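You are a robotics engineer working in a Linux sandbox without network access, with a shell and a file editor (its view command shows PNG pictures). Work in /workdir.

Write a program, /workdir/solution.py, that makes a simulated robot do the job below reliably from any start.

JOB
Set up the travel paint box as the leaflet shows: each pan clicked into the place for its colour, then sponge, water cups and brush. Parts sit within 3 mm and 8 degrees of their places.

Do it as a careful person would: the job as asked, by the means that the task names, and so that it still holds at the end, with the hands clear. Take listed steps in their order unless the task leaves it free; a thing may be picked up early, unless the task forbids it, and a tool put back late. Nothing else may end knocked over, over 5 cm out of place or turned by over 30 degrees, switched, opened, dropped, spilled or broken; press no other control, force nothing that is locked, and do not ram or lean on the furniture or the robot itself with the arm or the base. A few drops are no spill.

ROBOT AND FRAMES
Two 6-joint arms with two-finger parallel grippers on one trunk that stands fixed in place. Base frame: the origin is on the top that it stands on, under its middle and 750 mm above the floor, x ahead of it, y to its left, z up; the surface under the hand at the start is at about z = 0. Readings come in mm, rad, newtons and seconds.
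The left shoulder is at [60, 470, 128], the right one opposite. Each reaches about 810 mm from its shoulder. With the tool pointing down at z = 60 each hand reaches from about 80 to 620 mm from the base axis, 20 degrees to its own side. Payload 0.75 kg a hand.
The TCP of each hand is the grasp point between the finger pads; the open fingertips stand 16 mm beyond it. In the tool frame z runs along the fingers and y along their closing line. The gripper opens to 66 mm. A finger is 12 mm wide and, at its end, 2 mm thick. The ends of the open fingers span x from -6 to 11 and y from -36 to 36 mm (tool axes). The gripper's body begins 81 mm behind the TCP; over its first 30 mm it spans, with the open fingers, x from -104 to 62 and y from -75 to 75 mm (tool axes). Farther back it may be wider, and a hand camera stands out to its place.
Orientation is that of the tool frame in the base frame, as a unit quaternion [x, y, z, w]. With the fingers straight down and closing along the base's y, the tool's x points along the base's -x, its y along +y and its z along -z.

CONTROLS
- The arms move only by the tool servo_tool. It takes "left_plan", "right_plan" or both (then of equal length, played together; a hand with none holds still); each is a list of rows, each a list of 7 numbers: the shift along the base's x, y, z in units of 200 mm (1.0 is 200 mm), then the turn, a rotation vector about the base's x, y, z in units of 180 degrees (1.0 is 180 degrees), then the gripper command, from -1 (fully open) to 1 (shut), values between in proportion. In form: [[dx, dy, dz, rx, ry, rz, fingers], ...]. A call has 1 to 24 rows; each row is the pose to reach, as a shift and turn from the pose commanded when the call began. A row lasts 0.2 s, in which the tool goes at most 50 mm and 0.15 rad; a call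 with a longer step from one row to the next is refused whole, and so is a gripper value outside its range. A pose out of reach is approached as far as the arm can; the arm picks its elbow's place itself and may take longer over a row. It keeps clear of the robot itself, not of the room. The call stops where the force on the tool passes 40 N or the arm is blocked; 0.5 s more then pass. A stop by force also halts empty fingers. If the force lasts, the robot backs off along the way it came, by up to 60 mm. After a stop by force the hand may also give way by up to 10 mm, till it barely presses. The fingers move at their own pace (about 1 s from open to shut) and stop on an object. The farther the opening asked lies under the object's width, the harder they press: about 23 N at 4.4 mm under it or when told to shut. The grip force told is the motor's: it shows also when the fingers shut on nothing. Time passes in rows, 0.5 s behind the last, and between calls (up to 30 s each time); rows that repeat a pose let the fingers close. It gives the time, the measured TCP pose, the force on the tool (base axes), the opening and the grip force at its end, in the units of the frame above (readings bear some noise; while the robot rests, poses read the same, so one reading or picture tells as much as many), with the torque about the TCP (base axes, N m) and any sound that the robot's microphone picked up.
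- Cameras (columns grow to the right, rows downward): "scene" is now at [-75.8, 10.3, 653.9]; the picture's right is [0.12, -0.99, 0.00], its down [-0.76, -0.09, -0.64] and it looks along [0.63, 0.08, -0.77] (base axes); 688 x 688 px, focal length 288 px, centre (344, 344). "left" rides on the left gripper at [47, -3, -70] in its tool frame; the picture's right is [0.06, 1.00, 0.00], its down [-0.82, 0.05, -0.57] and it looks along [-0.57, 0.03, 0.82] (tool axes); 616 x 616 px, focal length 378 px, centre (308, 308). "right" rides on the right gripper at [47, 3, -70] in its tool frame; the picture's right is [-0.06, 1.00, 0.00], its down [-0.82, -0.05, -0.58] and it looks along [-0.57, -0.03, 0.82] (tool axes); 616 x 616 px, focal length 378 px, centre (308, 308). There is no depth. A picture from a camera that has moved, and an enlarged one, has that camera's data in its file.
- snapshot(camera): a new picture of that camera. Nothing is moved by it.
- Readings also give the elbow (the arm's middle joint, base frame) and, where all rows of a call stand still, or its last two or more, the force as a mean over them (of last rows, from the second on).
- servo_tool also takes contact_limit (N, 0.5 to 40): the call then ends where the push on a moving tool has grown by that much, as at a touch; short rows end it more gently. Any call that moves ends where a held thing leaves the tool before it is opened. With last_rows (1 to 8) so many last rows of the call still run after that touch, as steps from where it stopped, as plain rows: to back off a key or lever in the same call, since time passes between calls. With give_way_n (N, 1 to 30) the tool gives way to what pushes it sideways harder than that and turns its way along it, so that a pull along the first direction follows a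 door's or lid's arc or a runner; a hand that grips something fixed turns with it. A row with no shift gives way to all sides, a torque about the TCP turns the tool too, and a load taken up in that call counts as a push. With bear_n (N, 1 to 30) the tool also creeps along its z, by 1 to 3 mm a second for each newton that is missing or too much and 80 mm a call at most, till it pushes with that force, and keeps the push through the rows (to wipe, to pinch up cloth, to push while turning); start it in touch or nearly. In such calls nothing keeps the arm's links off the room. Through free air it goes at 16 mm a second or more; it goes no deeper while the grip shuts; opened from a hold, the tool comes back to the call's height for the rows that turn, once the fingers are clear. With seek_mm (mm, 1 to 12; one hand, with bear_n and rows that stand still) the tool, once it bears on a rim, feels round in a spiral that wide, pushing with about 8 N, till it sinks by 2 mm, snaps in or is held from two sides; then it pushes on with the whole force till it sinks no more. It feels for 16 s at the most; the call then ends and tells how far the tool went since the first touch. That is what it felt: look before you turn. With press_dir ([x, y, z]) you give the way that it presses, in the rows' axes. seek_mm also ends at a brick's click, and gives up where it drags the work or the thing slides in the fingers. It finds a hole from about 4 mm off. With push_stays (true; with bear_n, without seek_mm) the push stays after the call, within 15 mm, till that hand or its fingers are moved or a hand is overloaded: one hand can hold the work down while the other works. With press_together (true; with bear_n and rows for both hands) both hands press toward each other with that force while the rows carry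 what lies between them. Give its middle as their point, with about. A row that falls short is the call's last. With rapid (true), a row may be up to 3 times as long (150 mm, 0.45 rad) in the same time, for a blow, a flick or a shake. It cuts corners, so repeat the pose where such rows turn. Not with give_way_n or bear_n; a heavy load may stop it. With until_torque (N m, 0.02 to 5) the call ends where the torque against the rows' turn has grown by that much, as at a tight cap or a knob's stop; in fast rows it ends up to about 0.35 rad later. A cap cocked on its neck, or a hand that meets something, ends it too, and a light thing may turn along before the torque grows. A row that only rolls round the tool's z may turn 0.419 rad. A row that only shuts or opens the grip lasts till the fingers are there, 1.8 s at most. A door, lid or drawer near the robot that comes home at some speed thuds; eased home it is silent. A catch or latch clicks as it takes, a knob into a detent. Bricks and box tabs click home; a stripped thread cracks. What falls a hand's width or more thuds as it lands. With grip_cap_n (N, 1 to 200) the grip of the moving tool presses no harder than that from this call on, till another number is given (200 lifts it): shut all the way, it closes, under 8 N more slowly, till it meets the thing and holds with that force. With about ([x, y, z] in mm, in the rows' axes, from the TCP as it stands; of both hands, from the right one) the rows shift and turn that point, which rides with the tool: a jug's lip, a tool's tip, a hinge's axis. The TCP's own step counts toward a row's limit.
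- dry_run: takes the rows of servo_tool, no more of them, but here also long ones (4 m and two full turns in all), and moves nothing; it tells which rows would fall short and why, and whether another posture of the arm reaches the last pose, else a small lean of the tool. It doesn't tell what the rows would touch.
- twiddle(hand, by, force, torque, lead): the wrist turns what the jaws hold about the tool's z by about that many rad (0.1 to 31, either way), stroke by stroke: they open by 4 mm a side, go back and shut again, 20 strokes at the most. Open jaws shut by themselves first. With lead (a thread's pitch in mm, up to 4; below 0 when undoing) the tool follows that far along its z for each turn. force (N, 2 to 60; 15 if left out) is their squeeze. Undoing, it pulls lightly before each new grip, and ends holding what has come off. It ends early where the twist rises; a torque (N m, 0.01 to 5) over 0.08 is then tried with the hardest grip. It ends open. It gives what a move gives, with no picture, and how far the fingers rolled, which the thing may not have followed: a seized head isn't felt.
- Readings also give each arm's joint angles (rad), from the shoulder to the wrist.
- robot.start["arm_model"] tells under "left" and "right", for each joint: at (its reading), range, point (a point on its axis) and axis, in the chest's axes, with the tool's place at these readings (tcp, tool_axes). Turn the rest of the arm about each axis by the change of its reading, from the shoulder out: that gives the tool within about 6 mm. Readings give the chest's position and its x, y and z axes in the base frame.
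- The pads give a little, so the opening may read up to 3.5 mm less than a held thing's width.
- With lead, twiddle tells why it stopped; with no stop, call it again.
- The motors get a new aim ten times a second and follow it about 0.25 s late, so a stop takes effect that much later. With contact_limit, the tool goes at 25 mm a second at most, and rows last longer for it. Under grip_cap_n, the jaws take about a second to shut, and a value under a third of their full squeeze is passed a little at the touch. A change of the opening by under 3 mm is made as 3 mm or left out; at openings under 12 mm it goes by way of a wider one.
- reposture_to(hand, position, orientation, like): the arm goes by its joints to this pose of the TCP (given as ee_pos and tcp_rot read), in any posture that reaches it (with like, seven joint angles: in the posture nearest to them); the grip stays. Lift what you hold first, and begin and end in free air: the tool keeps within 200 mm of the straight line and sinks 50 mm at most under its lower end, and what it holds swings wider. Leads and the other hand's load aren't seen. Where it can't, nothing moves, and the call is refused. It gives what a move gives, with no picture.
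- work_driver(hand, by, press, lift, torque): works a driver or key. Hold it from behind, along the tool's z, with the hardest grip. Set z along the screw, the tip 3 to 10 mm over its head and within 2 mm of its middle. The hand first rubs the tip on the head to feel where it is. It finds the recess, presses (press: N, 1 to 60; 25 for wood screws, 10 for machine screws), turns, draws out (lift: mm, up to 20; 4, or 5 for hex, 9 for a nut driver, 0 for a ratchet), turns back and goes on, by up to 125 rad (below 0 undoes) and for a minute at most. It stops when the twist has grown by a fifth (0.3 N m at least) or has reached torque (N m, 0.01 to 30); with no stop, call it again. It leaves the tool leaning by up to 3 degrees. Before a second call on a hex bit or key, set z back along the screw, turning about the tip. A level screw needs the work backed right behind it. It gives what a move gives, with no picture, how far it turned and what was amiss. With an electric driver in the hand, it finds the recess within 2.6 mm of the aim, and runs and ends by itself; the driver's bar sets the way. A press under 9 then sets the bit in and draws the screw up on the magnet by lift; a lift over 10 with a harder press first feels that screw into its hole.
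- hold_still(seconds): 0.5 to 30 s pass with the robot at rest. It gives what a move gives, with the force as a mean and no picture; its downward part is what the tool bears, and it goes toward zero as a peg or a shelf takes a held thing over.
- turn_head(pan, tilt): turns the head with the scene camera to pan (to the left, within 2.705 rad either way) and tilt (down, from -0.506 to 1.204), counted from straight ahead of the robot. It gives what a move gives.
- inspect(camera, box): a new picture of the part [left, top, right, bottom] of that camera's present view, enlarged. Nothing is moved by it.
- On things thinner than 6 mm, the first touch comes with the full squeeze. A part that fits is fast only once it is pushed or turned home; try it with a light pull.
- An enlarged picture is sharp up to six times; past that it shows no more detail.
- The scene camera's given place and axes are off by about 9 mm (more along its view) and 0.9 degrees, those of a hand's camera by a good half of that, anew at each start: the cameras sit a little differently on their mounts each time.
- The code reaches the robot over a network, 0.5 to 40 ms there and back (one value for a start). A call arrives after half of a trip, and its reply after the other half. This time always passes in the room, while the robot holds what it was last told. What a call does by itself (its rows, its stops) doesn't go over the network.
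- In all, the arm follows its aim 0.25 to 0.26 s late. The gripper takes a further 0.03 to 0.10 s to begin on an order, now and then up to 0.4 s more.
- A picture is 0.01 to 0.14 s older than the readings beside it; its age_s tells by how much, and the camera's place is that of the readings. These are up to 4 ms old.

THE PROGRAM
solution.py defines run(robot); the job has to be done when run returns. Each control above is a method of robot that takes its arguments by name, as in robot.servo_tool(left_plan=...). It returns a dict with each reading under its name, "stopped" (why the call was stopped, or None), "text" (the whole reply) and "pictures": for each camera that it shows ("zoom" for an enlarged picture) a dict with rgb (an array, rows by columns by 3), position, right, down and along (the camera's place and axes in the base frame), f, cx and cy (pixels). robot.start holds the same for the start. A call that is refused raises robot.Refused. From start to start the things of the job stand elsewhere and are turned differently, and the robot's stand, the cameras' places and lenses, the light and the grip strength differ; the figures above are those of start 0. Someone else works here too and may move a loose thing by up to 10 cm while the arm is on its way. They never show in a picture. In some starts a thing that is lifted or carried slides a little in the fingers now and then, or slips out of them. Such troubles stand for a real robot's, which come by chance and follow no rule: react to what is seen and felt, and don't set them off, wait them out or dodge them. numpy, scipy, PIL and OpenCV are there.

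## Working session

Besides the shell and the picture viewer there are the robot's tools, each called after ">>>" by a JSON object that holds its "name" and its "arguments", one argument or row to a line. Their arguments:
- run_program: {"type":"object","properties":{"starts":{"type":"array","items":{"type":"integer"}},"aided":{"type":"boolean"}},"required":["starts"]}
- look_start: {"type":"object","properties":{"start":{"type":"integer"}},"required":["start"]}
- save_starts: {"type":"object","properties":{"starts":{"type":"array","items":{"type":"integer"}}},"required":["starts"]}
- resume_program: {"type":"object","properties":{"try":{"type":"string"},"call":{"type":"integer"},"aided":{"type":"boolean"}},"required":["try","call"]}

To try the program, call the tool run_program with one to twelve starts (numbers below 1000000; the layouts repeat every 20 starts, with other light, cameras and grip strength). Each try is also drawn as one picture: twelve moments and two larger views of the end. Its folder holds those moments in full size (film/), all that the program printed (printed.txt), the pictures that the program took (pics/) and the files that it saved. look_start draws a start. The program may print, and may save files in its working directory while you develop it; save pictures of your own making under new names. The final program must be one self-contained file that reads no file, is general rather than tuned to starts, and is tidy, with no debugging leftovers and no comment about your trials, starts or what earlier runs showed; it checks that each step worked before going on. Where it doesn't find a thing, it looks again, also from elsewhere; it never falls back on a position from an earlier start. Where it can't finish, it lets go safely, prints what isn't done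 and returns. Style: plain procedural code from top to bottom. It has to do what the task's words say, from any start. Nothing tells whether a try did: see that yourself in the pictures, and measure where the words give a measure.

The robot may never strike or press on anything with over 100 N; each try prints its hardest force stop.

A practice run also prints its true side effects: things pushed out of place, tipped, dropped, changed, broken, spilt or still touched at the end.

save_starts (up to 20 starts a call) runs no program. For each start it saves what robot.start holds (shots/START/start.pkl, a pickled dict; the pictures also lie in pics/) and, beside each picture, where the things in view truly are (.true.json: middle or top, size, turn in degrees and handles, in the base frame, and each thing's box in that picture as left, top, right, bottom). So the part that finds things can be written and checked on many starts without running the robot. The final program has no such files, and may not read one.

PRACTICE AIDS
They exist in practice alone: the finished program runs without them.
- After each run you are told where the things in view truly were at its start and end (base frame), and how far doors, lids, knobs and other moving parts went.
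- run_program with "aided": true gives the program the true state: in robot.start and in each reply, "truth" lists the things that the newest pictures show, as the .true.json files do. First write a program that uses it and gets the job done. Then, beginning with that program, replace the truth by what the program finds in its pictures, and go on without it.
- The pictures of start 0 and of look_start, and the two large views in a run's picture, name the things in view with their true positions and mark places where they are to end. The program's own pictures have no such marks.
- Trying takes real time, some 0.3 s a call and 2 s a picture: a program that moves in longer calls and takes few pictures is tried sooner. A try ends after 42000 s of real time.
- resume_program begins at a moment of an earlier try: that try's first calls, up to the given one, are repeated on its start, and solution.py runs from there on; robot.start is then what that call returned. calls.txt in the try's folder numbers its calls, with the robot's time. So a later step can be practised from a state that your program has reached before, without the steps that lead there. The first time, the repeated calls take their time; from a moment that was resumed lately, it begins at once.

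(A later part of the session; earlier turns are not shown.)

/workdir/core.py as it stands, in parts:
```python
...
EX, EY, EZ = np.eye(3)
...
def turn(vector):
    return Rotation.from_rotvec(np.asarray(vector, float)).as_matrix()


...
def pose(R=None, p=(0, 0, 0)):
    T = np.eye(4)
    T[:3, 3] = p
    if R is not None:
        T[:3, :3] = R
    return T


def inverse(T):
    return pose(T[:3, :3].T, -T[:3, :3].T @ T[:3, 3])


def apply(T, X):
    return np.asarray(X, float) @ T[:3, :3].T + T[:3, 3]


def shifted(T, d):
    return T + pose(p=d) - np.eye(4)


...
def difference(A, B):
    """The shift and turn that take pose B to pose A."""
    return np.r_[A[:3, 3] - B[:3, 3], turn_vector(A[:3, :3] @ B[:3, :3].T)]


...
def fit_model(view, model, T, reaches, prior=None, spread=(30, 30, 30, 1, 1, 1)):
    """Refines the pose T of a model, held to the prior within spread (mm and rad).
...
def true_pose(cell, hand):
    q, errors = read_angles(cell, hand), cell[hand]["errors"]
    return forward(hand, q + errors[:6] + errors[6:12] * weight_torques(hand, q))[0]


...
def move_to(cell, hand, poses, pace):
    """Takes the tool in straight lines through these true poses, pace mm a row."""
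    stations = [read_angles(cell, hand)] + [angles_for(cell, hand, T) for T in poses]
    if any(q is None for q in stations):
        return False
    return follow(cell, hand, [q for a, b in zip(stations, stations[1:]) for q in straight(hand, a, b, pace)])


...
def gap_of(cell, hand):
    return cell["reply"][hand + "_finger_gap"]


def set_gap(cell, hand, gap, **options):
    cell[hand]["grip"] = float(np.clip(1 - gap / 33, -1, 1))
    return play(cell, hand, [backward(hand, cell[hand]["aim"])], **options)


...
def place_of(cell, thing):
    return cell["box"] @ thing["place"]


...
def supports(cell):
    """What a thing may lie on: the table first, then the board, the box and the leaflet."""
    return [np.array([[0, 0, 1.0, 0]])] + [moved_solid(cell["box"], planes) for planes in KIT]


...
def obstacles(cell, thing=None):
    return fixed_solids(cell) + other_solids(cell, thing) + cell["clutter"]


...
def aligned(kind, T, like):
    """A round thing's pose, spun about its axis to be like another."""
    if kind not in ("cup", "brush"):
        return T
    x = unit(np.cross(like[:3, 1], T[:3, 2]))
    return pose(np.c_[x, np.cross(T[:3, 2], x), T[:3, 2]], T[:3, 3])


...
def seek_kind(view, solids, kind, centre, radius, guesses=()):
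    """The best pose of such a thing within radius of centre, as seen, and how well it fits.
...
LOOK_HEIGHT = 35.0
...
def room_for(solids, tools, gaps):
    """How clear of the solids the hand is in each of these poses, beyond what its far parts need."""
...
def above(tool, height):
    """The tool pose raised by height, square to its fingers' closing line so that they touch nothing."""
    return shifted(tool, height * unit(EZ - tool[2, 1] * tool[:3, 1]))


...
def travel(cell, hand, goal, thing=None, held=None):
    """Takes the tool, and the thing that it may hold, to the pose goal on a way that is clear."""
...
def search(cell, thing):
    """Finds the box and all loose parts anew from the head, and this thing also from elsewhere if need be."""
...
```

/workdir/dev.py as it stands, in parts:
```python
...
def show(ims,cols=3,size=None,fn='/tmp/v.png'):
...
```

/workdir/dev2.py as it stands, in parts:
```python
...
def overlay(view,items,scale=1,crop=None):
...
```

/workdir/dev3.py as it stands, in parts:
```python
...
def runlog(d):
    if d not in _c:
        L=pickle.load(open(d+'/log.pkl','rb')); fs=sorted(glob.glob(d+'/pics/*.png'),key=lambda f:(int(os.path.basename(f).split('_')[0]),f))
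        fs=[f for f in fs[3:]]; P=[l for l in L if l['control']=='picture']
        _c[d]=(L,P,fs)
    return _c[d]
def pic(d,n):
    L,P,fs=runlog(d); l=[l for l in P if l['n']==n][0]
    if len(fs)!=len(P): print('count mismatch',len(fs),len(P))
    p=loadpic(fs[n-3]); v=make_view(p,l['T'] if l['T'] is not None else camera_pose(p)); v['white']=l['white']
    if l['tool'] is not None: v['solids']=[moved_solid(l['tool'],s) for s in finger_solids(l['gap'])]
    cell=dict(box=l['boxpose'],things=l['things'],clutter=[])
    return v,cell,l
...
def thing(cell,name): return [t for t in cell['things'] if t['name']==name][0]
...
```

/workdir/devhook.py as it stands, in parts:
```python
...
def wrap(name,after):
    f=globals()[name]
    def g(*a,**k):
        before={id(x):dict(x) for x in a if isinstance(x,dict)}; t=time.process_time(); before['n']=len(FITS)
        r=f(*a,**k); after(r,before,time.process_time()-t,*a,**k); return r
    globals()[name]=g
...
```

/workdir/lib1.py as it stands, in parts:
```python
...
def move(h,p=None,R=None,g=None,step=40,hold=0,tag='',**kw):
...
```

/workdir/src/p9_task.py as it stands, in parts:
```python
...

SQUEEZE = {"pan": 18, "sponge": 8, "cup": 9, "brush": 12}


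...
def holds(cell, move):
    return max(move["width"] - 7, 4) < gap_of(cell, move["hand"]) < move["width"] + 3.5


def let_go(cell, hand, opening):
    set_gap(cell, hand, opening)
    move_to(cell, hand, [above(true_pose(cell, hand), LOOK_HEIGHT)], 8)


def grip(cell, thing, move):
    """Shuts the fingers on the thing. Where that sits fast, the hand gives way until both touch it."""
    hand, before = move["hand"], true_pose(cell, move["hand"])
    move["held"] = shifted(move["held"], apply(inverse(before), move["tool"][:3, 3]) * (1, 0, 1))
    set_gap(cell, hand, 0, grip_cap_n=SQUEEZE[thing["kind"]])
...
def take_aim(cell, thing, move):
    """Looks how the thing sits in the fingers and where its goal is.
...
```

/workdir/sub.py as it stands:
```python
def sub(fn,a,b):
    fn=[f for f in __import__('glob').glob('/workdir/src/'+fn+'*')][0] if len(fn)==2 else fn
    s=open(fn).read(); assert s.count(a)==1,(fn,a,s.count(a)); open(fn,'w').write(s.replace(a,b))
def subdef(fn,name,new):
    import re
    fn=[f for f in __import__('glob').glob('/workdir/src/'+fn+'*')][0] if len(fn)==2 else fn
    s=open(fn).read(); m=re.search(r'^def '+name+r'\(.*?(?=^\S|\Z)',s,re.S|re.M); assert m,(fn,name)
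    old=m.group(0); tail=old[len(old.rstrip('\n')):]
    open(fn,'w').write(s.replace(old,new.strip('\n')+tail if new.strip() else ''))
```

View /tmp/v.png

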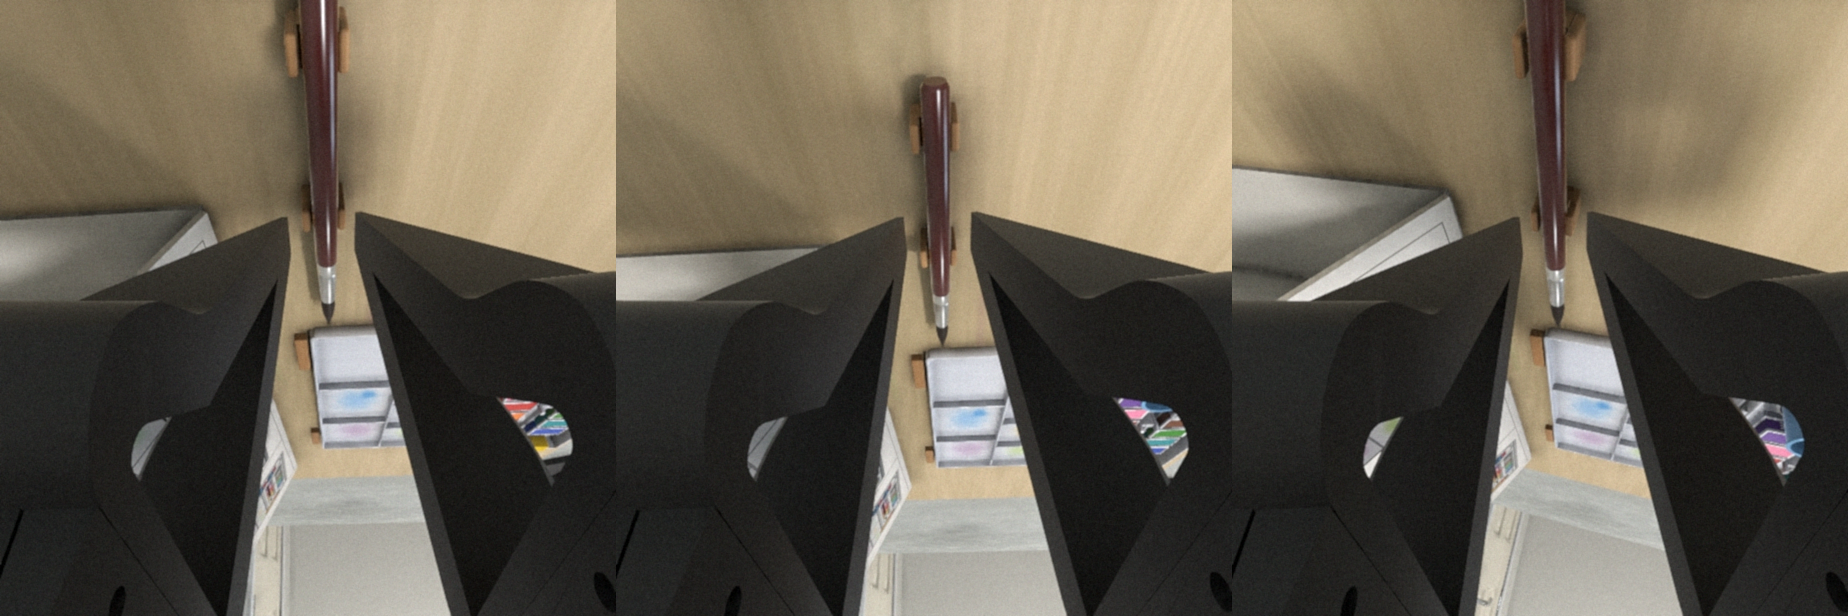

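```bash
cd /workdir && cat src/p3*.py; grep -n "def overlay" -A16 dev2.py; grep -n "def show" -A10 dev.py
```

```text
# ---------------------------------------------------------------- fitting models to pictures

def camera_pose(picture):
    axes = np.c_[picture["right"], picture["down"], picture["along"]]
    return pose(Rotation.from_matrix(axes).as_matrix(), picture["position"])


def make_view(picture, T, solids=()):
    """A picture with the pose of its camera and the solids that may hide things in it."""
    return {"rgb": np.asarray(picture["rgb"], np.float32), "T": T, "f": picture["f"],
            "c": np.array([picture["cx"], picture["cy"]]) - 0.5, "solids": list(solids)}


def behind(view, solids):
    return dict(view, solids=view["solids"] + solids)


def project(view, X):
    local = (X - view["T"][:3, 3]) @ view["T"][:3, :3]
    return local[..., :2] / np.maximum(local[..., 2:], 1) * view["f"] + view["c"]


def rays(view, u):
    flat = (np.asarray(u, float) - view["c"]) / view["f"]
    return np.concatenate([flat, np.ones_like(flat[..., :1])], -1) @ view["T"][:3, :3].T


def on_level(view, u, z):
    """Where the rays through the pixels u meet the height z."""
    eye, ray = view["T"][:3, 3], rays(view, u)
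    return eye + ray * (z - eye[2]) / np.minimum(ray[..., 2:], -1e-3)


def sample(image, u, blank=0):
    flat = np.clip(u, -9999, 9999).reshape(len(u), -1, 2).astype(np.float32)
    values = cv2.remap(image, flat[..., 0], flat[..., 1], cv2.INTER_LINEAR, borderValue=(blank,) * 3)
    return values.reshape(u.shape[:-1] + image.shape[2:])


def in_sight(view, X, margin=3):
    u = project(view, X)
    seen = ((u > margin) & (u < np.array(view["rgb"].shape[1::-1]) - 1 - margin)).all(1)
    for planes in view["solids"]:
        seen &= ~hides(planes, view["T"][:3, 3], X)
    return seen


def facing(model, eyes):
    """Which edge pieces show from the eyes (given in the model's frame)."""
    to_eye = unit(eyes[..., None, :] - model[:, :3])
    a, b = (to_eye * model[:, 9:12]).sum(-1), (to_eye * model[:, 12:15]).sum(-1)
    return np.where(model[:, 15] == OUTLINE, a * b < 0, np.minimum(a, b) > 0.22)


def match_edges(view, model, T, reach):
    """Seeks each visible edge piece of the model within reach (mm) across itself.

    Gives the pieces' places, the planes through the eye in which the picture shows them,
    how strongly it shows them (0 to 1), and their lengths as seen."""
    eye = view["T"][:3, 3]
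    model = model[facing(model, apply(inverse(T), eye))]
    model = model[in_sight(view, apply(T, model[:, :3]))]
    X = apply(T, model[:, :3])
    if len(X) < 6:
        return X[:0], X[:0], np.zeros(0), np.zeros(0)
    u = project(view, X)
    scale = view["f"] / ((X - eye) @ view["T"][:3, 2])
    along = project(view, X + model[:, 3:6] @ T[:3, :3].T) - u
    across = unit(along[:, ::-1] * (1, -1))
    to_bright = ((project(view, X + model[:, 6:9] @ T[:3, :3].T) - u) * across).sum(1)
    across[to_bright < 0] *= -1
    pixel = 1 / np.median(scale)
    step = max(min(0.5 * pixel, 0.2), reach / 14)
    edge_blur, rib_blur = max(0.8 * pixel, 0.12 * reach) / step, max(0.8, pixel) / step
    is_rib = model[:, 15] == RIB
    n = int(reach / step + 3 * (rib_blur if is_rib.any() else edge_blur)) + 2
    offsets = np.arange(-n, n + 1) * step
    grid = (u[:, None, None] + (across * scale[:, None])[:, None, None] * offsets[:, None, None]
            + along[:, None, None] * np.linspace(-0.4, 0.4, 5)[:, None])
    profile = sample(view["rgb"], grid, np.nan).mean(2)
    level = gaussian_filter1d(profile, 2 * edge_blur, axis=1, truncate=2, mode="nearest")
    level = np.nanmean(np.nan_to_num(level[:, n - 1:n + 2], nan=99), axis=(1, 2))[:, None] + 20
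    slope = gaussian_filter1d(profile, edge_blur, order=1, axis=1, truncate=3) * (2.5 * edge_blur)
    signed = np.abs(model[:, 6:9]).any(1)[:, None]
    response = np.where(signed, (slope.mean(2) + slope.max(2)) / 2, np.sqrt((slope ** 2).mean(2)) * 1.2)
    thin = max(0.25, 0.9 * pixel) / step
    for sort, blur, gain in ((RIB, rib_blur, -4), (GROOVE, thin, 12), (CREASE, 1.5 * thin, -10)):
        chosen = model[:, 15] == sort
        if chosen.any():
            ridge = gain * blur ** 2 * gaussian_filter1d(profile[chosen].mean(2), blur, order=2, axis=1, truncate=3.5)
            response[chosen] = np.maximum(ridge, 1.5 * response[chosen]) if sort == CREASE else ridge
    response = np.nan_to_num(response / level)
    low, mid, high = response[:, :-2], response[:, 1:-1], response[:, 2:]
    offsets = offsets[1:-1]
    strength = np.clip(mid, 0, None) ** 2 / (mid ** 2 + 0.08 ** 2)
    strength *= (mid >= low) & (mid > high) & (np.abs(offsets) <= reach)
    best = np.arange(len(u)), np.argmax(strength * (1 + 0.3 * np.tanh(mid)) / (1 + (offsets / reach) ** 2), 1)
    low, mid, high = low[best], mid[best], high[best]
    shift = offsets[best[1]] + step * np.clip((low - high) / (2 * (low - 2 * mid + high) - 1e-9), -1, 1)
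    found = u + across * (shift * scale)[:, None]
    planes = unit(np.cross(rays(view, found), rays(view, found + along)))
    return X, planes, strength[best], np.linalg.norm(along, axis=1) / scale


def fit_model(view, model, T, reaches, prior=None, spread=(30, 30, 30, 1, 1, 1)):
    """Refines the pose T of a model, held to the prior within spread (mm and rad).

    Gives the pose, the share of the visible edge length that fits, and that length."""
    eye, prior, spread = view["T"][:3, 3], T if prior is None else prior, np.array(spread, float)
    pixel = np.linalg.norm(T[:3, 3] - eye) / view["f"]
    for reach in reaches:
        reach = max(reach, 1.5 * pixel)
        X, planes, strength, length = match_edges(view, model, T, reach)
        if len(X) == 0:
            return T, 0.0, 0.0
        local = apply(inverse(T), X)
        for noise in (reach / 2, reach / 3, reach / 5):
            X = apply(T, local)
            miss = ((X - eye) * planes).sum(1)
            J = np.c_[planes, np.cross(X - T[:3, 3], planes)]
            weight = strength * length / (noise ** 2 + miss ** 2) / 6
            H = (J.T * weight) @ J + np.diag(spread ** -2)
            T = nudged(T, -np.linalg.solve(H, J.T @ (weight * miss) + difference(T, prior) / spread ** 2))
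    miss = ((apply(T, local) - eye) * planes).sum(1)
    fits = strength * np.exp(-0.5 * (miss / max(0.3, 0.6 * pixel)) ** 2)
    return T, (fits * length).sum() / length.sum(), length.sum()


def edge_maps(view, centre, cell, half):
    """Edge strength round centre on a coarse grid: 16 signed and 8 unsigned directions."""
    eye = view["T"][:3, 3]
    far, z = np.linalg.norm(centre - eye), unit(centre - eye)
    x = unit(np.cross(view["T"][:3, 1], z))
    R = np.c_[x, np.cross(z, x), z]
    fine = (np.arange(4 * (2 * half + 1)) - 4 * half - 1.5) * cell / 4
    X = centre + fine[None, :, None] * R[:, 0] + fine[:, None, None] * R[:, 1]
    image = cv2.GaussianBlur(sample(view["rgb"], project(view, X), np.nan), (0, 0), 0.85)
    level = cv2.blur(np.nan_to_num(image.mean(2), nan=99), (5, 5))[..., None] + 20
    gx, gy = (np.nan_to_num(cv2.Sobel(image, cv2.CV_32F, *d) / level) * 0.35 for d in ((1, 0), (0, 1)))
    total = (gx ** 2 + gy ** 2).sum(2) + 1e-6
    maps = np.zeros((24, 2 * half + 1, 2 * half + 1), np.float32)
    for k in range(8):
        g = gx * np.float32(np.cos(k * np.pi / 8)) + gy * np.float32(np.sin(k * np.pi / 8))
        power = (g ** 2).sum(2)
        strength = power / (power + 3 * 0.08 ** 2) * (power / total) ** 3
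        rising = g.sum(2) > 0
        for i, m in ((k, strength * rising), (k + 8, strength * ~rising), (k + 16, strength)):
            wide = 0.6 * cv2.dilate(m, np.ones((8, 8))) + 0.4 * cv2.dilate(m, np.ones((4, 4)))
            maps[i] = wide[2::4, 2::4]
    return maps, R, far


def propose(view, model, turns, centre, radius, cell, count):
    """The poses within radius of centre, as seen, in which the model best meets the edges."""
    own = int(1.2 * np.linalg.norm(model[:, :3], axis=1).max() / cell) + 1
    free = int(np.ceil(radius / cell))
    maps, R, far = edge_maps(view, centre, cell, own + free)
    local = np.einsum("ji,hjk->hik", R, turns).astype(np.float32)
    h, k = np.nonzero(facing(model, -far * local[:, 2]))
    X, D, B = (np.einsum("nij,nj->ni", local[h], model[k, i:i + 3].astype(np.float32)) for i in (0, 3, 6))
    u = X[:, :2] * far / (far + X[:, 2:])
    D, B = (V[:, :2] - V[:, 2:] * u / far for V in (D, B))
    across = D[:, ::-1] * (1, -1)
    across[(across * B).sum(1) < 0] *= -1
    way = np.round(np.arctan2(across[:, 1], across[:, 0]) * 8 / np.pi).astype(int) % 16
    way = np.where(np.abs(B).any(1), way, 16 + way % 8)
    at = np.clip(np.round(u / cell).astype(int) + own, 0, 2 * own)
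    used, column = np.unique(np.ravel_multi_index((way, at[:, 1], at[:, 0]), (24, 2 * own + 1, 2 * own + 1)),
                             return_inverse=True)
    windows = np.lib.stride_tricks.sliding_window_view(maps - 0.4, (2 * free + 1,) * 2, axis=(1, 2))
    windows = windows[np.unravel_index(used, windows.shape[:3])].reshape(len(used), -1)
    lengths = csr_matrix((np.linalg.norm(D, axis=1).astype(np.float32), (h, column)), (len(turns), len(used)))
    scores = lengths @ windows
    shifts = (np.stack(np.unravel_index(scores.argmax(1), (2 * free + 1,) * 2), 1) - free) * cell
    poses = []
    for i in np.argsort(-scores.max(1))[:40 * count]:
        T = pose(turns[i], centre + R[:, 1] * shifts[i, 0] + R[:, 0] * shifts[i, 1])
        if all(np.linalg.norm(T[:3, 3] - P[:3, 3]) > 3 * cell or T[:3, 2] @ P[:3, 2] < 0.93
               or abs(T[:3, 1] @ P[:3, 1]) < 0.96 for P in poses):
            poses.append(T)
        if len(poses) == count:
            break
    return poses


def turn_grid(spins, step=15):
    """Orientations: z axes all over the sphere, each with so many spins in half a turn."""
    turns = []
    for tilt in np.radians(np.arange(0, 181, step)):
        ways = max(1, int(round(360 * np.sin(tilt) / step)))
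        for way in np.arange(ways) * 2 * np.pi / ways:
            lean = turn(way * EZ) @ turn(tilt * EY)
            turns += [lean @ turn(a * EZ) for a in np.arange(spins) * np.pi / spins]
    return np.array(turns)
3:def overlay(view,items,scale=1,crop=None):
4-    im=np.uint8(view['rgb']).copy()
5-    if scale!=1: im=cv2.resize(im,None,fx=scale,fy=scale,interpolation=cv2.INTER_CUBIC)
6-    for model,T,col in items:
7-        m=model[facing(model,apply(inverse(T),view['T'][:3,3]))]
8-        if not len(m): continue
9-        X=apply(T,m[:,:3]); X=X[in_sight(view,X)]
10-        for u in project(view,X): cv2.circle(im,tuple(int(a) for a in np.round(((u+.5)*scale-.5)*8)),9,col,-1,cv2.LINE_AA,3)
11-    if crop is not None:
12-        X,w=crop; u=(project(view,np.array(X,float))*scale); r=w*scale*view['f']/np.linalg.norm(X-view['T'][:3,3])
13-        im=cv2.getRectSubPix(im,(int(2*r),int(2*r)),(float(u[0]),float(u[1])))
14-    return im
15-def logged(d):
16-    L=[l for l in pickle.load(open(d+'/log.pkl','rb')) if l['pics']]
17-    return list(zip(L,pics(d)[3:]))
18-def shots(d):
19-    L=[l for l in pickle.load(open(d+'/log.pkl','rb')) if l['control']=='picture']
9:def show(ims,cols=3,size=None,fn='/tmp/v.png'):
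10-    ims=[cv2.resize(i,(size,size),interpolation=cv2.INTER_AREA) if size else i for i in ims]
11-    H=max(i.shape[0] for i in ims);W=max(i.shape[1] for i in ims)
12-    cols=min(cols,len(ims)); rows=(len(ims)+cols-1)//cols
13-    M=np.zeros((rows*H,cols*W,3),np.uint8)
14-    for k,i in enumerate(ims):
15-        if i.ndim==2: i=np.dstack([i]*3)
16-        M[k//cols*H:k//cols*H+i.shape[0],k%cols*W:k%cols*W+i.shape[1]]=i
17-    cv2.imwrite(fn,M[:,:,::-1])
18-from scipy.spatial.transform import Rotation as Rot
19-def camT(p):
```

```bash
cd /workdir && cat > t_br7.py <<'EOF'
from dev3 import *
ims=[]
# all first close looks at the brush on its stands
for d in sorted(glob.glob('runs/019_*')+glob.glob('runs/020_*')):
    tr=open(d+'/trace.txt').read().split('\n')
    import re
    ns=[int(re.search(r'pic (\d+)',l).group(1)) for l in tr if re.search(r'look pic \d+ brush',l)][:3]
    for n in ns:
        v,cell,l=pic(d,n); th=thing(cell,'brush'); box=cell['box']
        loc=apply(inverse(box),th['T'][:3,3])
        if loc[1]>-150 or d.endswith('65'): continue
        truth=box@pose(turn(-np.pi/2*EX),(174,-213,10))
        fits=[fit_model(v,th['model'],shifted(aligned('brush',truth,th['T']),dy*box[:3,1]),(4,3,2,1,.6),spread=(10,10,1,.015,.015,.4)) for dy in range(-12,13,4)]
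        T,sh,ln=max(fits,key=merit)
        T2,sh2,ln2=seek_kind(v,supports(cell),'brush',th['T'][:3,3],14,[th['T']])
        print(d[-2:],n,'prior',loc,'multi',apply(inverse(box),T[:3,3]),'%.2f %.0f'%(sh,ln),'seek',apply(inverse(box),T2[:3,3]),'%.2f %.0f'%(sh2,ln2))
        if d.endswith('61') and n in(118,127):
            im=overlay(v,[(th['model'],T,(0,255,0))],4); ims.append(im[:1500,1000:1600])
show(ims,3)
EOF
export OMP_NUM_THREADS=1 OPENBLAS_NUM_THREADS=1; timeout 500 python t_br7.py
```

```text
50 111 prior [ 175.25 -215.03    9.92] multi [ 174.66 -214.61    9.52] 0.61 235 seek [ 174.65 -214.74    9.71] 0.69 236
51 127 prior [ 177.68 -209.84    1.39] multi [ 173.99 -225.86    9.31] 0.44 207 seek [ 172.06 -214.1     9.95] 0.65 211
51 128 prior [ 172.   -212.63    8.76] multi [ 172.69 -213.85   10.02] 0.44 235 seek [ 171.73 -215.53   10.75] 0.58 239
52 124 prior [ 175.41 -213.33    9.85] multi [ 175.21 -213.2     8.93] 0.64 259 seek [ 175.18 -213.3     9.14] 0.72 260
53 116 prior [ 171.84 -215.23    9.91] multi [ 173.09 -211.89   10.  ] 0.45 230 seek [ 172.15 -213.41   10.62] 0.66 233
54 118 prior [ 175.72 -214.41    9.76] multi [ 174.41 -213.72   10.09] 0.66 265 seek [ 174.37 -213.66   10.44] 0.75 265
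55 129 prior [ 176.5  -213.85   10.11] multi [ 175.46 -210.51    9.32] 0.61 235 seek [ 175.43 -210.91    9.67] 0.66 236
56 126 prior [ 173.   -215.55    9.84] multi [ 173.29 -212.61    9.93] 0.41 264 seek [ 172.41 -213.99   11.17] 0.77 266
57 128 prior [ 173.92 -215.15    9.96] multi [ 172.88 -213.34    9.6 ] 0.43 234 seek [ 171.94 -215.08   10.6 ] 0.65 238
57 137 prior [ 173.48 -215.8    10.28] multi [ 173.14 -214.32   10.31] 0.34 248 seek [ 172.32 -214.27    9.82] 0.72 253
58 176 prior [ 175.24 -214.67   10.16] multi [ 174.31 -210.9     9.91] 0.64 238 seek [ 174.29 -211.18   10.11] 0.70 239
59 138 prior [ 175.15 -213.94   10.17] multi [ 174.84 -213.66    9.52] 0.62 233 seek [ 174.8  -213.92    9.98] 0.69 234
60 133 prior [ 175.98 -213.35    9.71] multi [ 175.22 -212.29   10.83] 0.63 239 seek [ 175.23 -210.92   10.15] 0.64 236
61 117 prior [ 174.78 -214.99    9.9 ] multi [ 173.43 -221.33    8.97] 0.52 220 seek [ 173.96 -231.31   19.25] 0.51 172
61 118 prior [ 173.96 -231.31   19.25] multi [ 173.36 -222.09    9.17] 0.47 234 seek [ 173.38 -222.62    9.73] 0.48 233
61 127 prior [ 174.77 -214.93   10.04] multi [ 172.86 -222.35   10.5 ] 0.36 216 seek [ 172.64 -219.84    8.24] 0.56 215
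62 127 prior [ 175.5  -214.61   10.25] multi [ 173.86 -214.3     9.87] 0.65 239 seek [ 174.77 -214.41   10.18] 0.48 238
62 136 prior [ 175.86 -214.75    9.7 ] multi [ 174.12 -214.45    9.66] 0.74 239 seek [ 174.14 -214.47    9.71] 0.75 237
63 123 prior [ 172.91 -215.28    9.78] multi [ 173.56 -230.31   10.25] 0.40 245 seek [ 171.49 -212.8     9.76] 0.72 242
78 144 prior [ 175.16 -215.12    9.85] multi [ 174.78 -211.96   10.27] 0.69 236 seek [ 174.74 -212.12   10.48] 0.70 238
80 155 prior [ 173.49 -215.65    9.92] multi [ 173.15 -213.73   10.97] 0.67 231 seek [ 173.14 -213.66   10.94] 0.68 229
98 137 prior [ 173.71 -215.19    9.77] multi [ 172.96 -211.81   10.6 ] 0.69 236 seek [ 172.97 -211.83   10.56] 0.68 236
```

View /tmp/v.png

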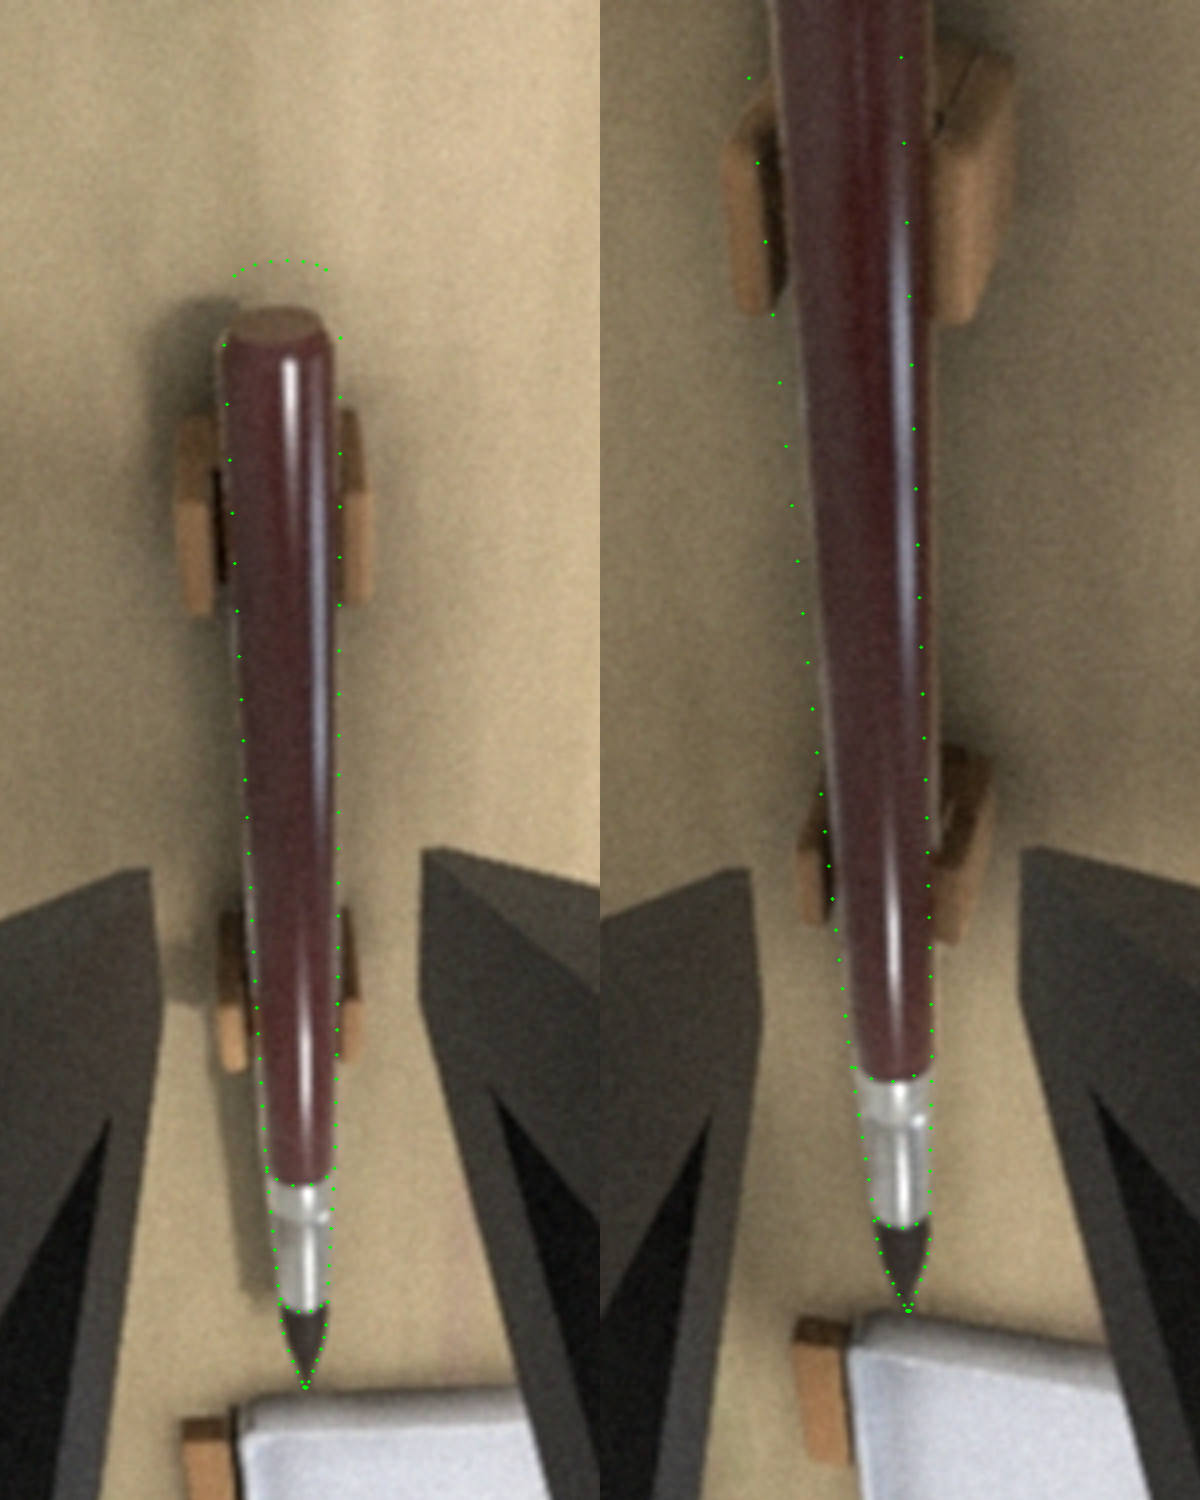

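```bash
cd /workdir && grep -h "NOT THERE" runs/01[789]*/trace.txt runs/020*/trace.txt | awk '{$1="";$2="";$3=""; print}' | sort | tr '\n' ';' | sed 's/NOT THERE share//g; s/  */ /g'; echo; grep -h "look pic.*moved" runs/019*/trace.txt runs/020*/trace.txt | sed 's/.*look pic [0-9]* //; s/ moved.*share//' | awk '{s=$(NF-4); if (s<0.62) print}' | sort | tr '\n' ';'
```

```text
 back cup 0.22 len 53 col 0.08; black 0.30 len 49 col 0.13; black 0.32 len 58 col 0.07; black 0.49 len 142 col 0.18; black 0.84 len 226 col 0.94; black 0.85 len 206 col 0.34; black 0.85 len 222 col 0.53; black 0.86 len 225 col 0.74; blue 0.33 len 97 col 0.21; blue 0.54 len 56 col 1.44; blue 0.66 len 207 col 0.72; blue 0.68 len 199 col 0.73; blue 0.80 len 158 col 0.72; brown 0.60 len 143 col 0.58; brown 0.63 len 144 col 0.65; brown 0.66 len 84 col 0.52; brown 0.67 len 84 col 0.51; brush 0.04 len 64 col 0.41; brush 0.15 len 31 col 0.07; brush 0.18 len 38 col 0.21; brush 0.20 len 55 col 0.21; brush 0.20 len 72 col 0.21; brush 0.35 len 176 col 0.07; brush 0.36 len 37 col 0.07; brush 0.38 len 144 col 0.41; brush 0.39 len 232 col 2.85; brush 0.39 len 62 col 0.21; brush 0.41 len 189 col 0.07; brush 0.43 len 235 col 0.09; brush 0.43 len 294 col 0.14; brush 0.44 len 161 col 0.26; brush 0.44 len 165 col 0.46; brush 0.45 len 235 col 0.55; brush 0.46 len 112 col 0.09; brush 0.46 len 230 col 0.55; brush 0.46 len 91 col 0.26; brush 0.47 len 212 col 0.19; brush 0.48 len 113 col 0.19; brush 0.48 len 213 col 0.19; brush 0.48 len 215 col 0.19; brush 0.48 len 233 col 0.16; brush 0.48 len 238 col 0.06; brush 0.48 len 89 col 0.21; brush 0.49 len 288 col 0.55; front cup 0.45 len 66 col 0.16; green 0.42 len 65 col 0.10; green 0.57 len 92 col 0.76; green 0.68 len 117 col 0.69; green 0.97 len 91 col 1.64; grey 0.63 len 152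 col 1.12; grey 0.67 len 152 col 0.82; grey 0.67 len 152 col 0.89; grey 0.68 len 153 col 0.92; grey 0.70 len 125 col 1.20; grey 0.71 len 111 col 0.66; grey 0.71 len 125 col 1.01; grey 0.71 len 126 col 0.82; orange 0.01 len 38 col 0.30; orange 0.82 len 238 col 1.73; orange 0.93 len 92 col 0.63; pink 0.49 len 177 col 0.05; pink 0.51 len 173 col 1.56; pink 0.52 len 104 col 0.55; pink 0.55 len 178 col 0.79; pink 0.62 len 122 col 0.97; pink 0.65 len 85 col 0.72; pink 0.67 len 100 col 0.44; pink 0.69 len 48 col 0.76; pink 0.70 len 236 col 1.39; pink 0.71 len 169 col 0.52; pink 0.77 len 196 col 0.61; pink 0.77 len 196 col 0.65; pink 0.77 len 196 col 0.67; pink 0.81 len 191 col 0.99; pink 0.84 len 171 col 0.68; pink 0.84 len 209 col 1.42; pink 0.92 len 174 col 0.62; purple 0.05 len 43 col -1.00; purple 0.95 len 195 col 1.37; red 0.45 len 108 col 0.18; red 0.48 len 106 col 0.63; red 0.80 len 126 col 0.59; red 0.84 len 222 col 1.02; red 0.86 len 112 col 0.85; red 0.90 len 111 col 1.10; red 0.93 len 159 col 0.54; sponge 0.33 len 155 col 0.25; sponge 0.51 len 76 col 0.97; sponge 0.53 len 229 col 1.03; sponge 0.53 len 230 col 1.03; sponge 0.55 len 228 col 0.96; sponge 0.56 len 260 col 1.01; sponge 0.57 len 262 col 1.03; sponge 0.62 len 264 col 1.06; sponge 0.66 len 135 col 1.04; sponge 0.71 len 151 col 0.99; sponge 0.72 len 248 col 1.30; teal 0.35 len 74 col 0.24; teal 0.60 len 97 col 1.07; teal 0.77 len 124 col 0.89; white 0.06 len 26 col 0.29; white 0.07 len 40 col 0.51; white 0.39 len 77 col 0.20; white 0.60 len 62 col 0.35; white 0.61 len 64 col 0.58; white 0.84 len 130 col 0.50; yellow 0.44 len 107 col 0.19; yellow 0.83 len 224 col 0.78; yellow 0.85 len 94 col 1.59;
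brush 0.51 len 172 col 0.16;brush 0.54 len 204 col 0.15;brush 0.54 len 204 col 0.15;brush 0.54 len 204 col 0.16;brush 0.54 len 204 col 0.19;brush 0.56 len 215 col 0.23;brush 0.56 len 236 col 0.13;brush 0.56 len 236 col 0.18;brush 0.56 len 236 col 0.20;brush 0.56 len 236 col 0.23;brush 0.59 len 231 col 0.24;brush 0.60 len 218 col 0.19;brush 0.60 len 232 col 0.17;sponge 0.57 len 177 col 0.20;sponge 0.58 len 187 col 0.12;sponge 0.58 len 246 col 0.23;sponge 0.58 len 259 col 0.17;sponge 0.59 len 250 col 0.21;
```

```bash
cd /workdir && rm -rf src_v3 && cp -r src src_v3 && cat sub.py && cat > tmp_a.py <<'EOF'
from sub import *
sub('p9','''SQUEEZE = {"pan": 18, "sponge": 8, "cup": 9, "brush": 12}
''','''# For each kind: the grip's force, and how high it stands when caught on the rim of its place.
SQUEEZE = {"pan": 18, "sponge": 8, "cup": 9, "brush": 12}
CAUGHT = {"pan": 3.0, "sponge": 5.9, "cup": 4.2, "brush": 3.0}
''')
subdef('p9','let_go','''def let_go(cell, hand, opening):
    """Opens the fingers and draws back. Fingers that are hemmed in first ease off and rise a little."""
    set_gap(cell, hand, opening)
    if gap_of(cell, hand) < opening - 3:
        set_gap(cell, hand, gap_of(cell, hand))
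        move_to(cell, hand, [above(true_pose(cell, hand), 5)], 3)
        set_gap(cell, hand, opening)
    move_to(cell, hand, [above(true_pose(cell, hand), LOOK_HEIGHT)], 8)
''')
subdef('p9','lower','''def stopping_height(cell, thing, tool, gap):
    """How far over the pose tool the hand stops: a little under it, unless the fingertips would meet a rib."""
    heights = np.arange(-1.5, 3.1, 0.5)
    room = room_for(obstacles(cell, thing), np.array([above(tool, height) for height in heights]), gap)
    return heights[np.argmax(room >= min(1.0, room[-1]))]


def lower(cell, thing, move):
    """Carries the held thing over its goal and lowers it. Returns whether it has come down there.

    In the box it takes aim once more from just above, and again whenever the thing catches on a rib."""
    hand, caught = move["hand"], CAUGHT[thing["kind"]]
    if not travel(cell, hand, above(move["goal"] @ inverse(move["held"]), 30), thing, move["held"]):
        return False
    for tries_left in range(4 if move["final"] else 0, -1, -1):
        tool = take_aim(cell, thing, move) if holds(cell, move) else None
        if tool is None:
            return False
        if tries_left < 4:
            height = stopping_height(cell, thing, tool, gap_of(cell, hand))
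            move_to(cell, hand, [above(tool, caught + 4), above(tool, height)], 3)
            miss = difference(true_pose(cell, hand) @ move["held"], move["goal"])[:3]
            is_centred = thing["kind"] != "brush" or abs(miss @ move["goal"][:3, 2]) < 1.1
            if miss[2] > max(caught, height + 1) + 2:
                break
            if miss[2] < max(0.7 * caught, height + 1.6) and is_centred or not tries_left:
                return True
        move_to(cell, hand, [above(tool, caught + 7)], 6)
    move_to(cell, hand, [above(tool, 40)], 8)
    return False
''')
EOF
python tmp_a.py && cat >> devhook.py <<'EOF'
wrap('stopping_height',lambda r,b,t,*a:tr('      stop at',r))
EOF
./build.sh devhook.py; diff src_v3/p9_task.py src/p9_task.py | head -5
cat > t_stop.py <<'EOF'
from dev3 import *
import collections
res=collections.defaultdict(list)
for d in sorted(glob.glob('runs/020_*')):
    L,P,fs=runlog(d)
    for i,l in enumerate(P):
        if 'move' in l and l['held'] is not None:
            m=l['move']; cell=dict(box=l['boxpose'],things=l['things'],clutter=[])
            th=min([t for t in cell['things'] if t['T'] is not None and not t['done']],key=lambda t:np.linalg.norm(place_of(cell,t)[:3,3]-m['goal'][:3,3]))
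            if not m['final']: continue
            tool=m['goal']@inverse(l['held'])
            res[th['kind']].append(stopping_height(cell,th,tool,l['gap']))
for k,r in res.items(): print(k,sorted(collections.Counter(map(float,r)).items()))
EOF
export OMP_NUM_THREADS=1 OPENBLAS_NUM_THREADS=1; timeout 500 python t_stop.py
```

```text
def sub(fn,a,b):
    fn=[f for f in __import__('glob').glob('/workdir/src/'+fn+'*')][0] if len(fn)==2 else fn
    s=open(fn).read(); assert s.count(a)==1,(fn,a,s.count(a)); open(fn,'w').write(s.replace(a,b))
def subdef(fn,name,new):
    import re
    fn=[f for f in __import__('glob').glob('/workdir/src/'+fn+'*')][0] if len(fn)==2 else fn
    s=open(fn).read(); m=re.search(r'^def '+name+r'\(.*?(?=^\S|\Z)',s,re.S|re.M); assert m,(fn,name)
    old=m.group(0); tail=old[len(old.rstrip('\n')):]
    open(fn,'w').write(s.replace(old,new.strip('\n')+tail if new.strip() else ''))
178a179
> # For each kind: the grip's force, and how high it stands when caught on the rim of its place.
179a181
> CAUGHT = {"pan": 3.0, "sponge": 5.9, "cup": 4.2, "brush": 3.0}
190a193
pan [(-1.5, 130), (-1.0, 25), (-0.5, 15), (0.0, 12), (0.5, 9), (1.0, 3), (1.5, 7), (2.0, 1), (3.0, 3)]
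sponge [(-1.5, 4), (-1.0, 2), (-0.5, 2), (0.0, 2), (0.5, 3), (1.0, 2), (1.5, 1), (2.0, 1), (3.0, 5)]
cup [(-1.5, 35)]
brush [(-1.5, 19)]
```

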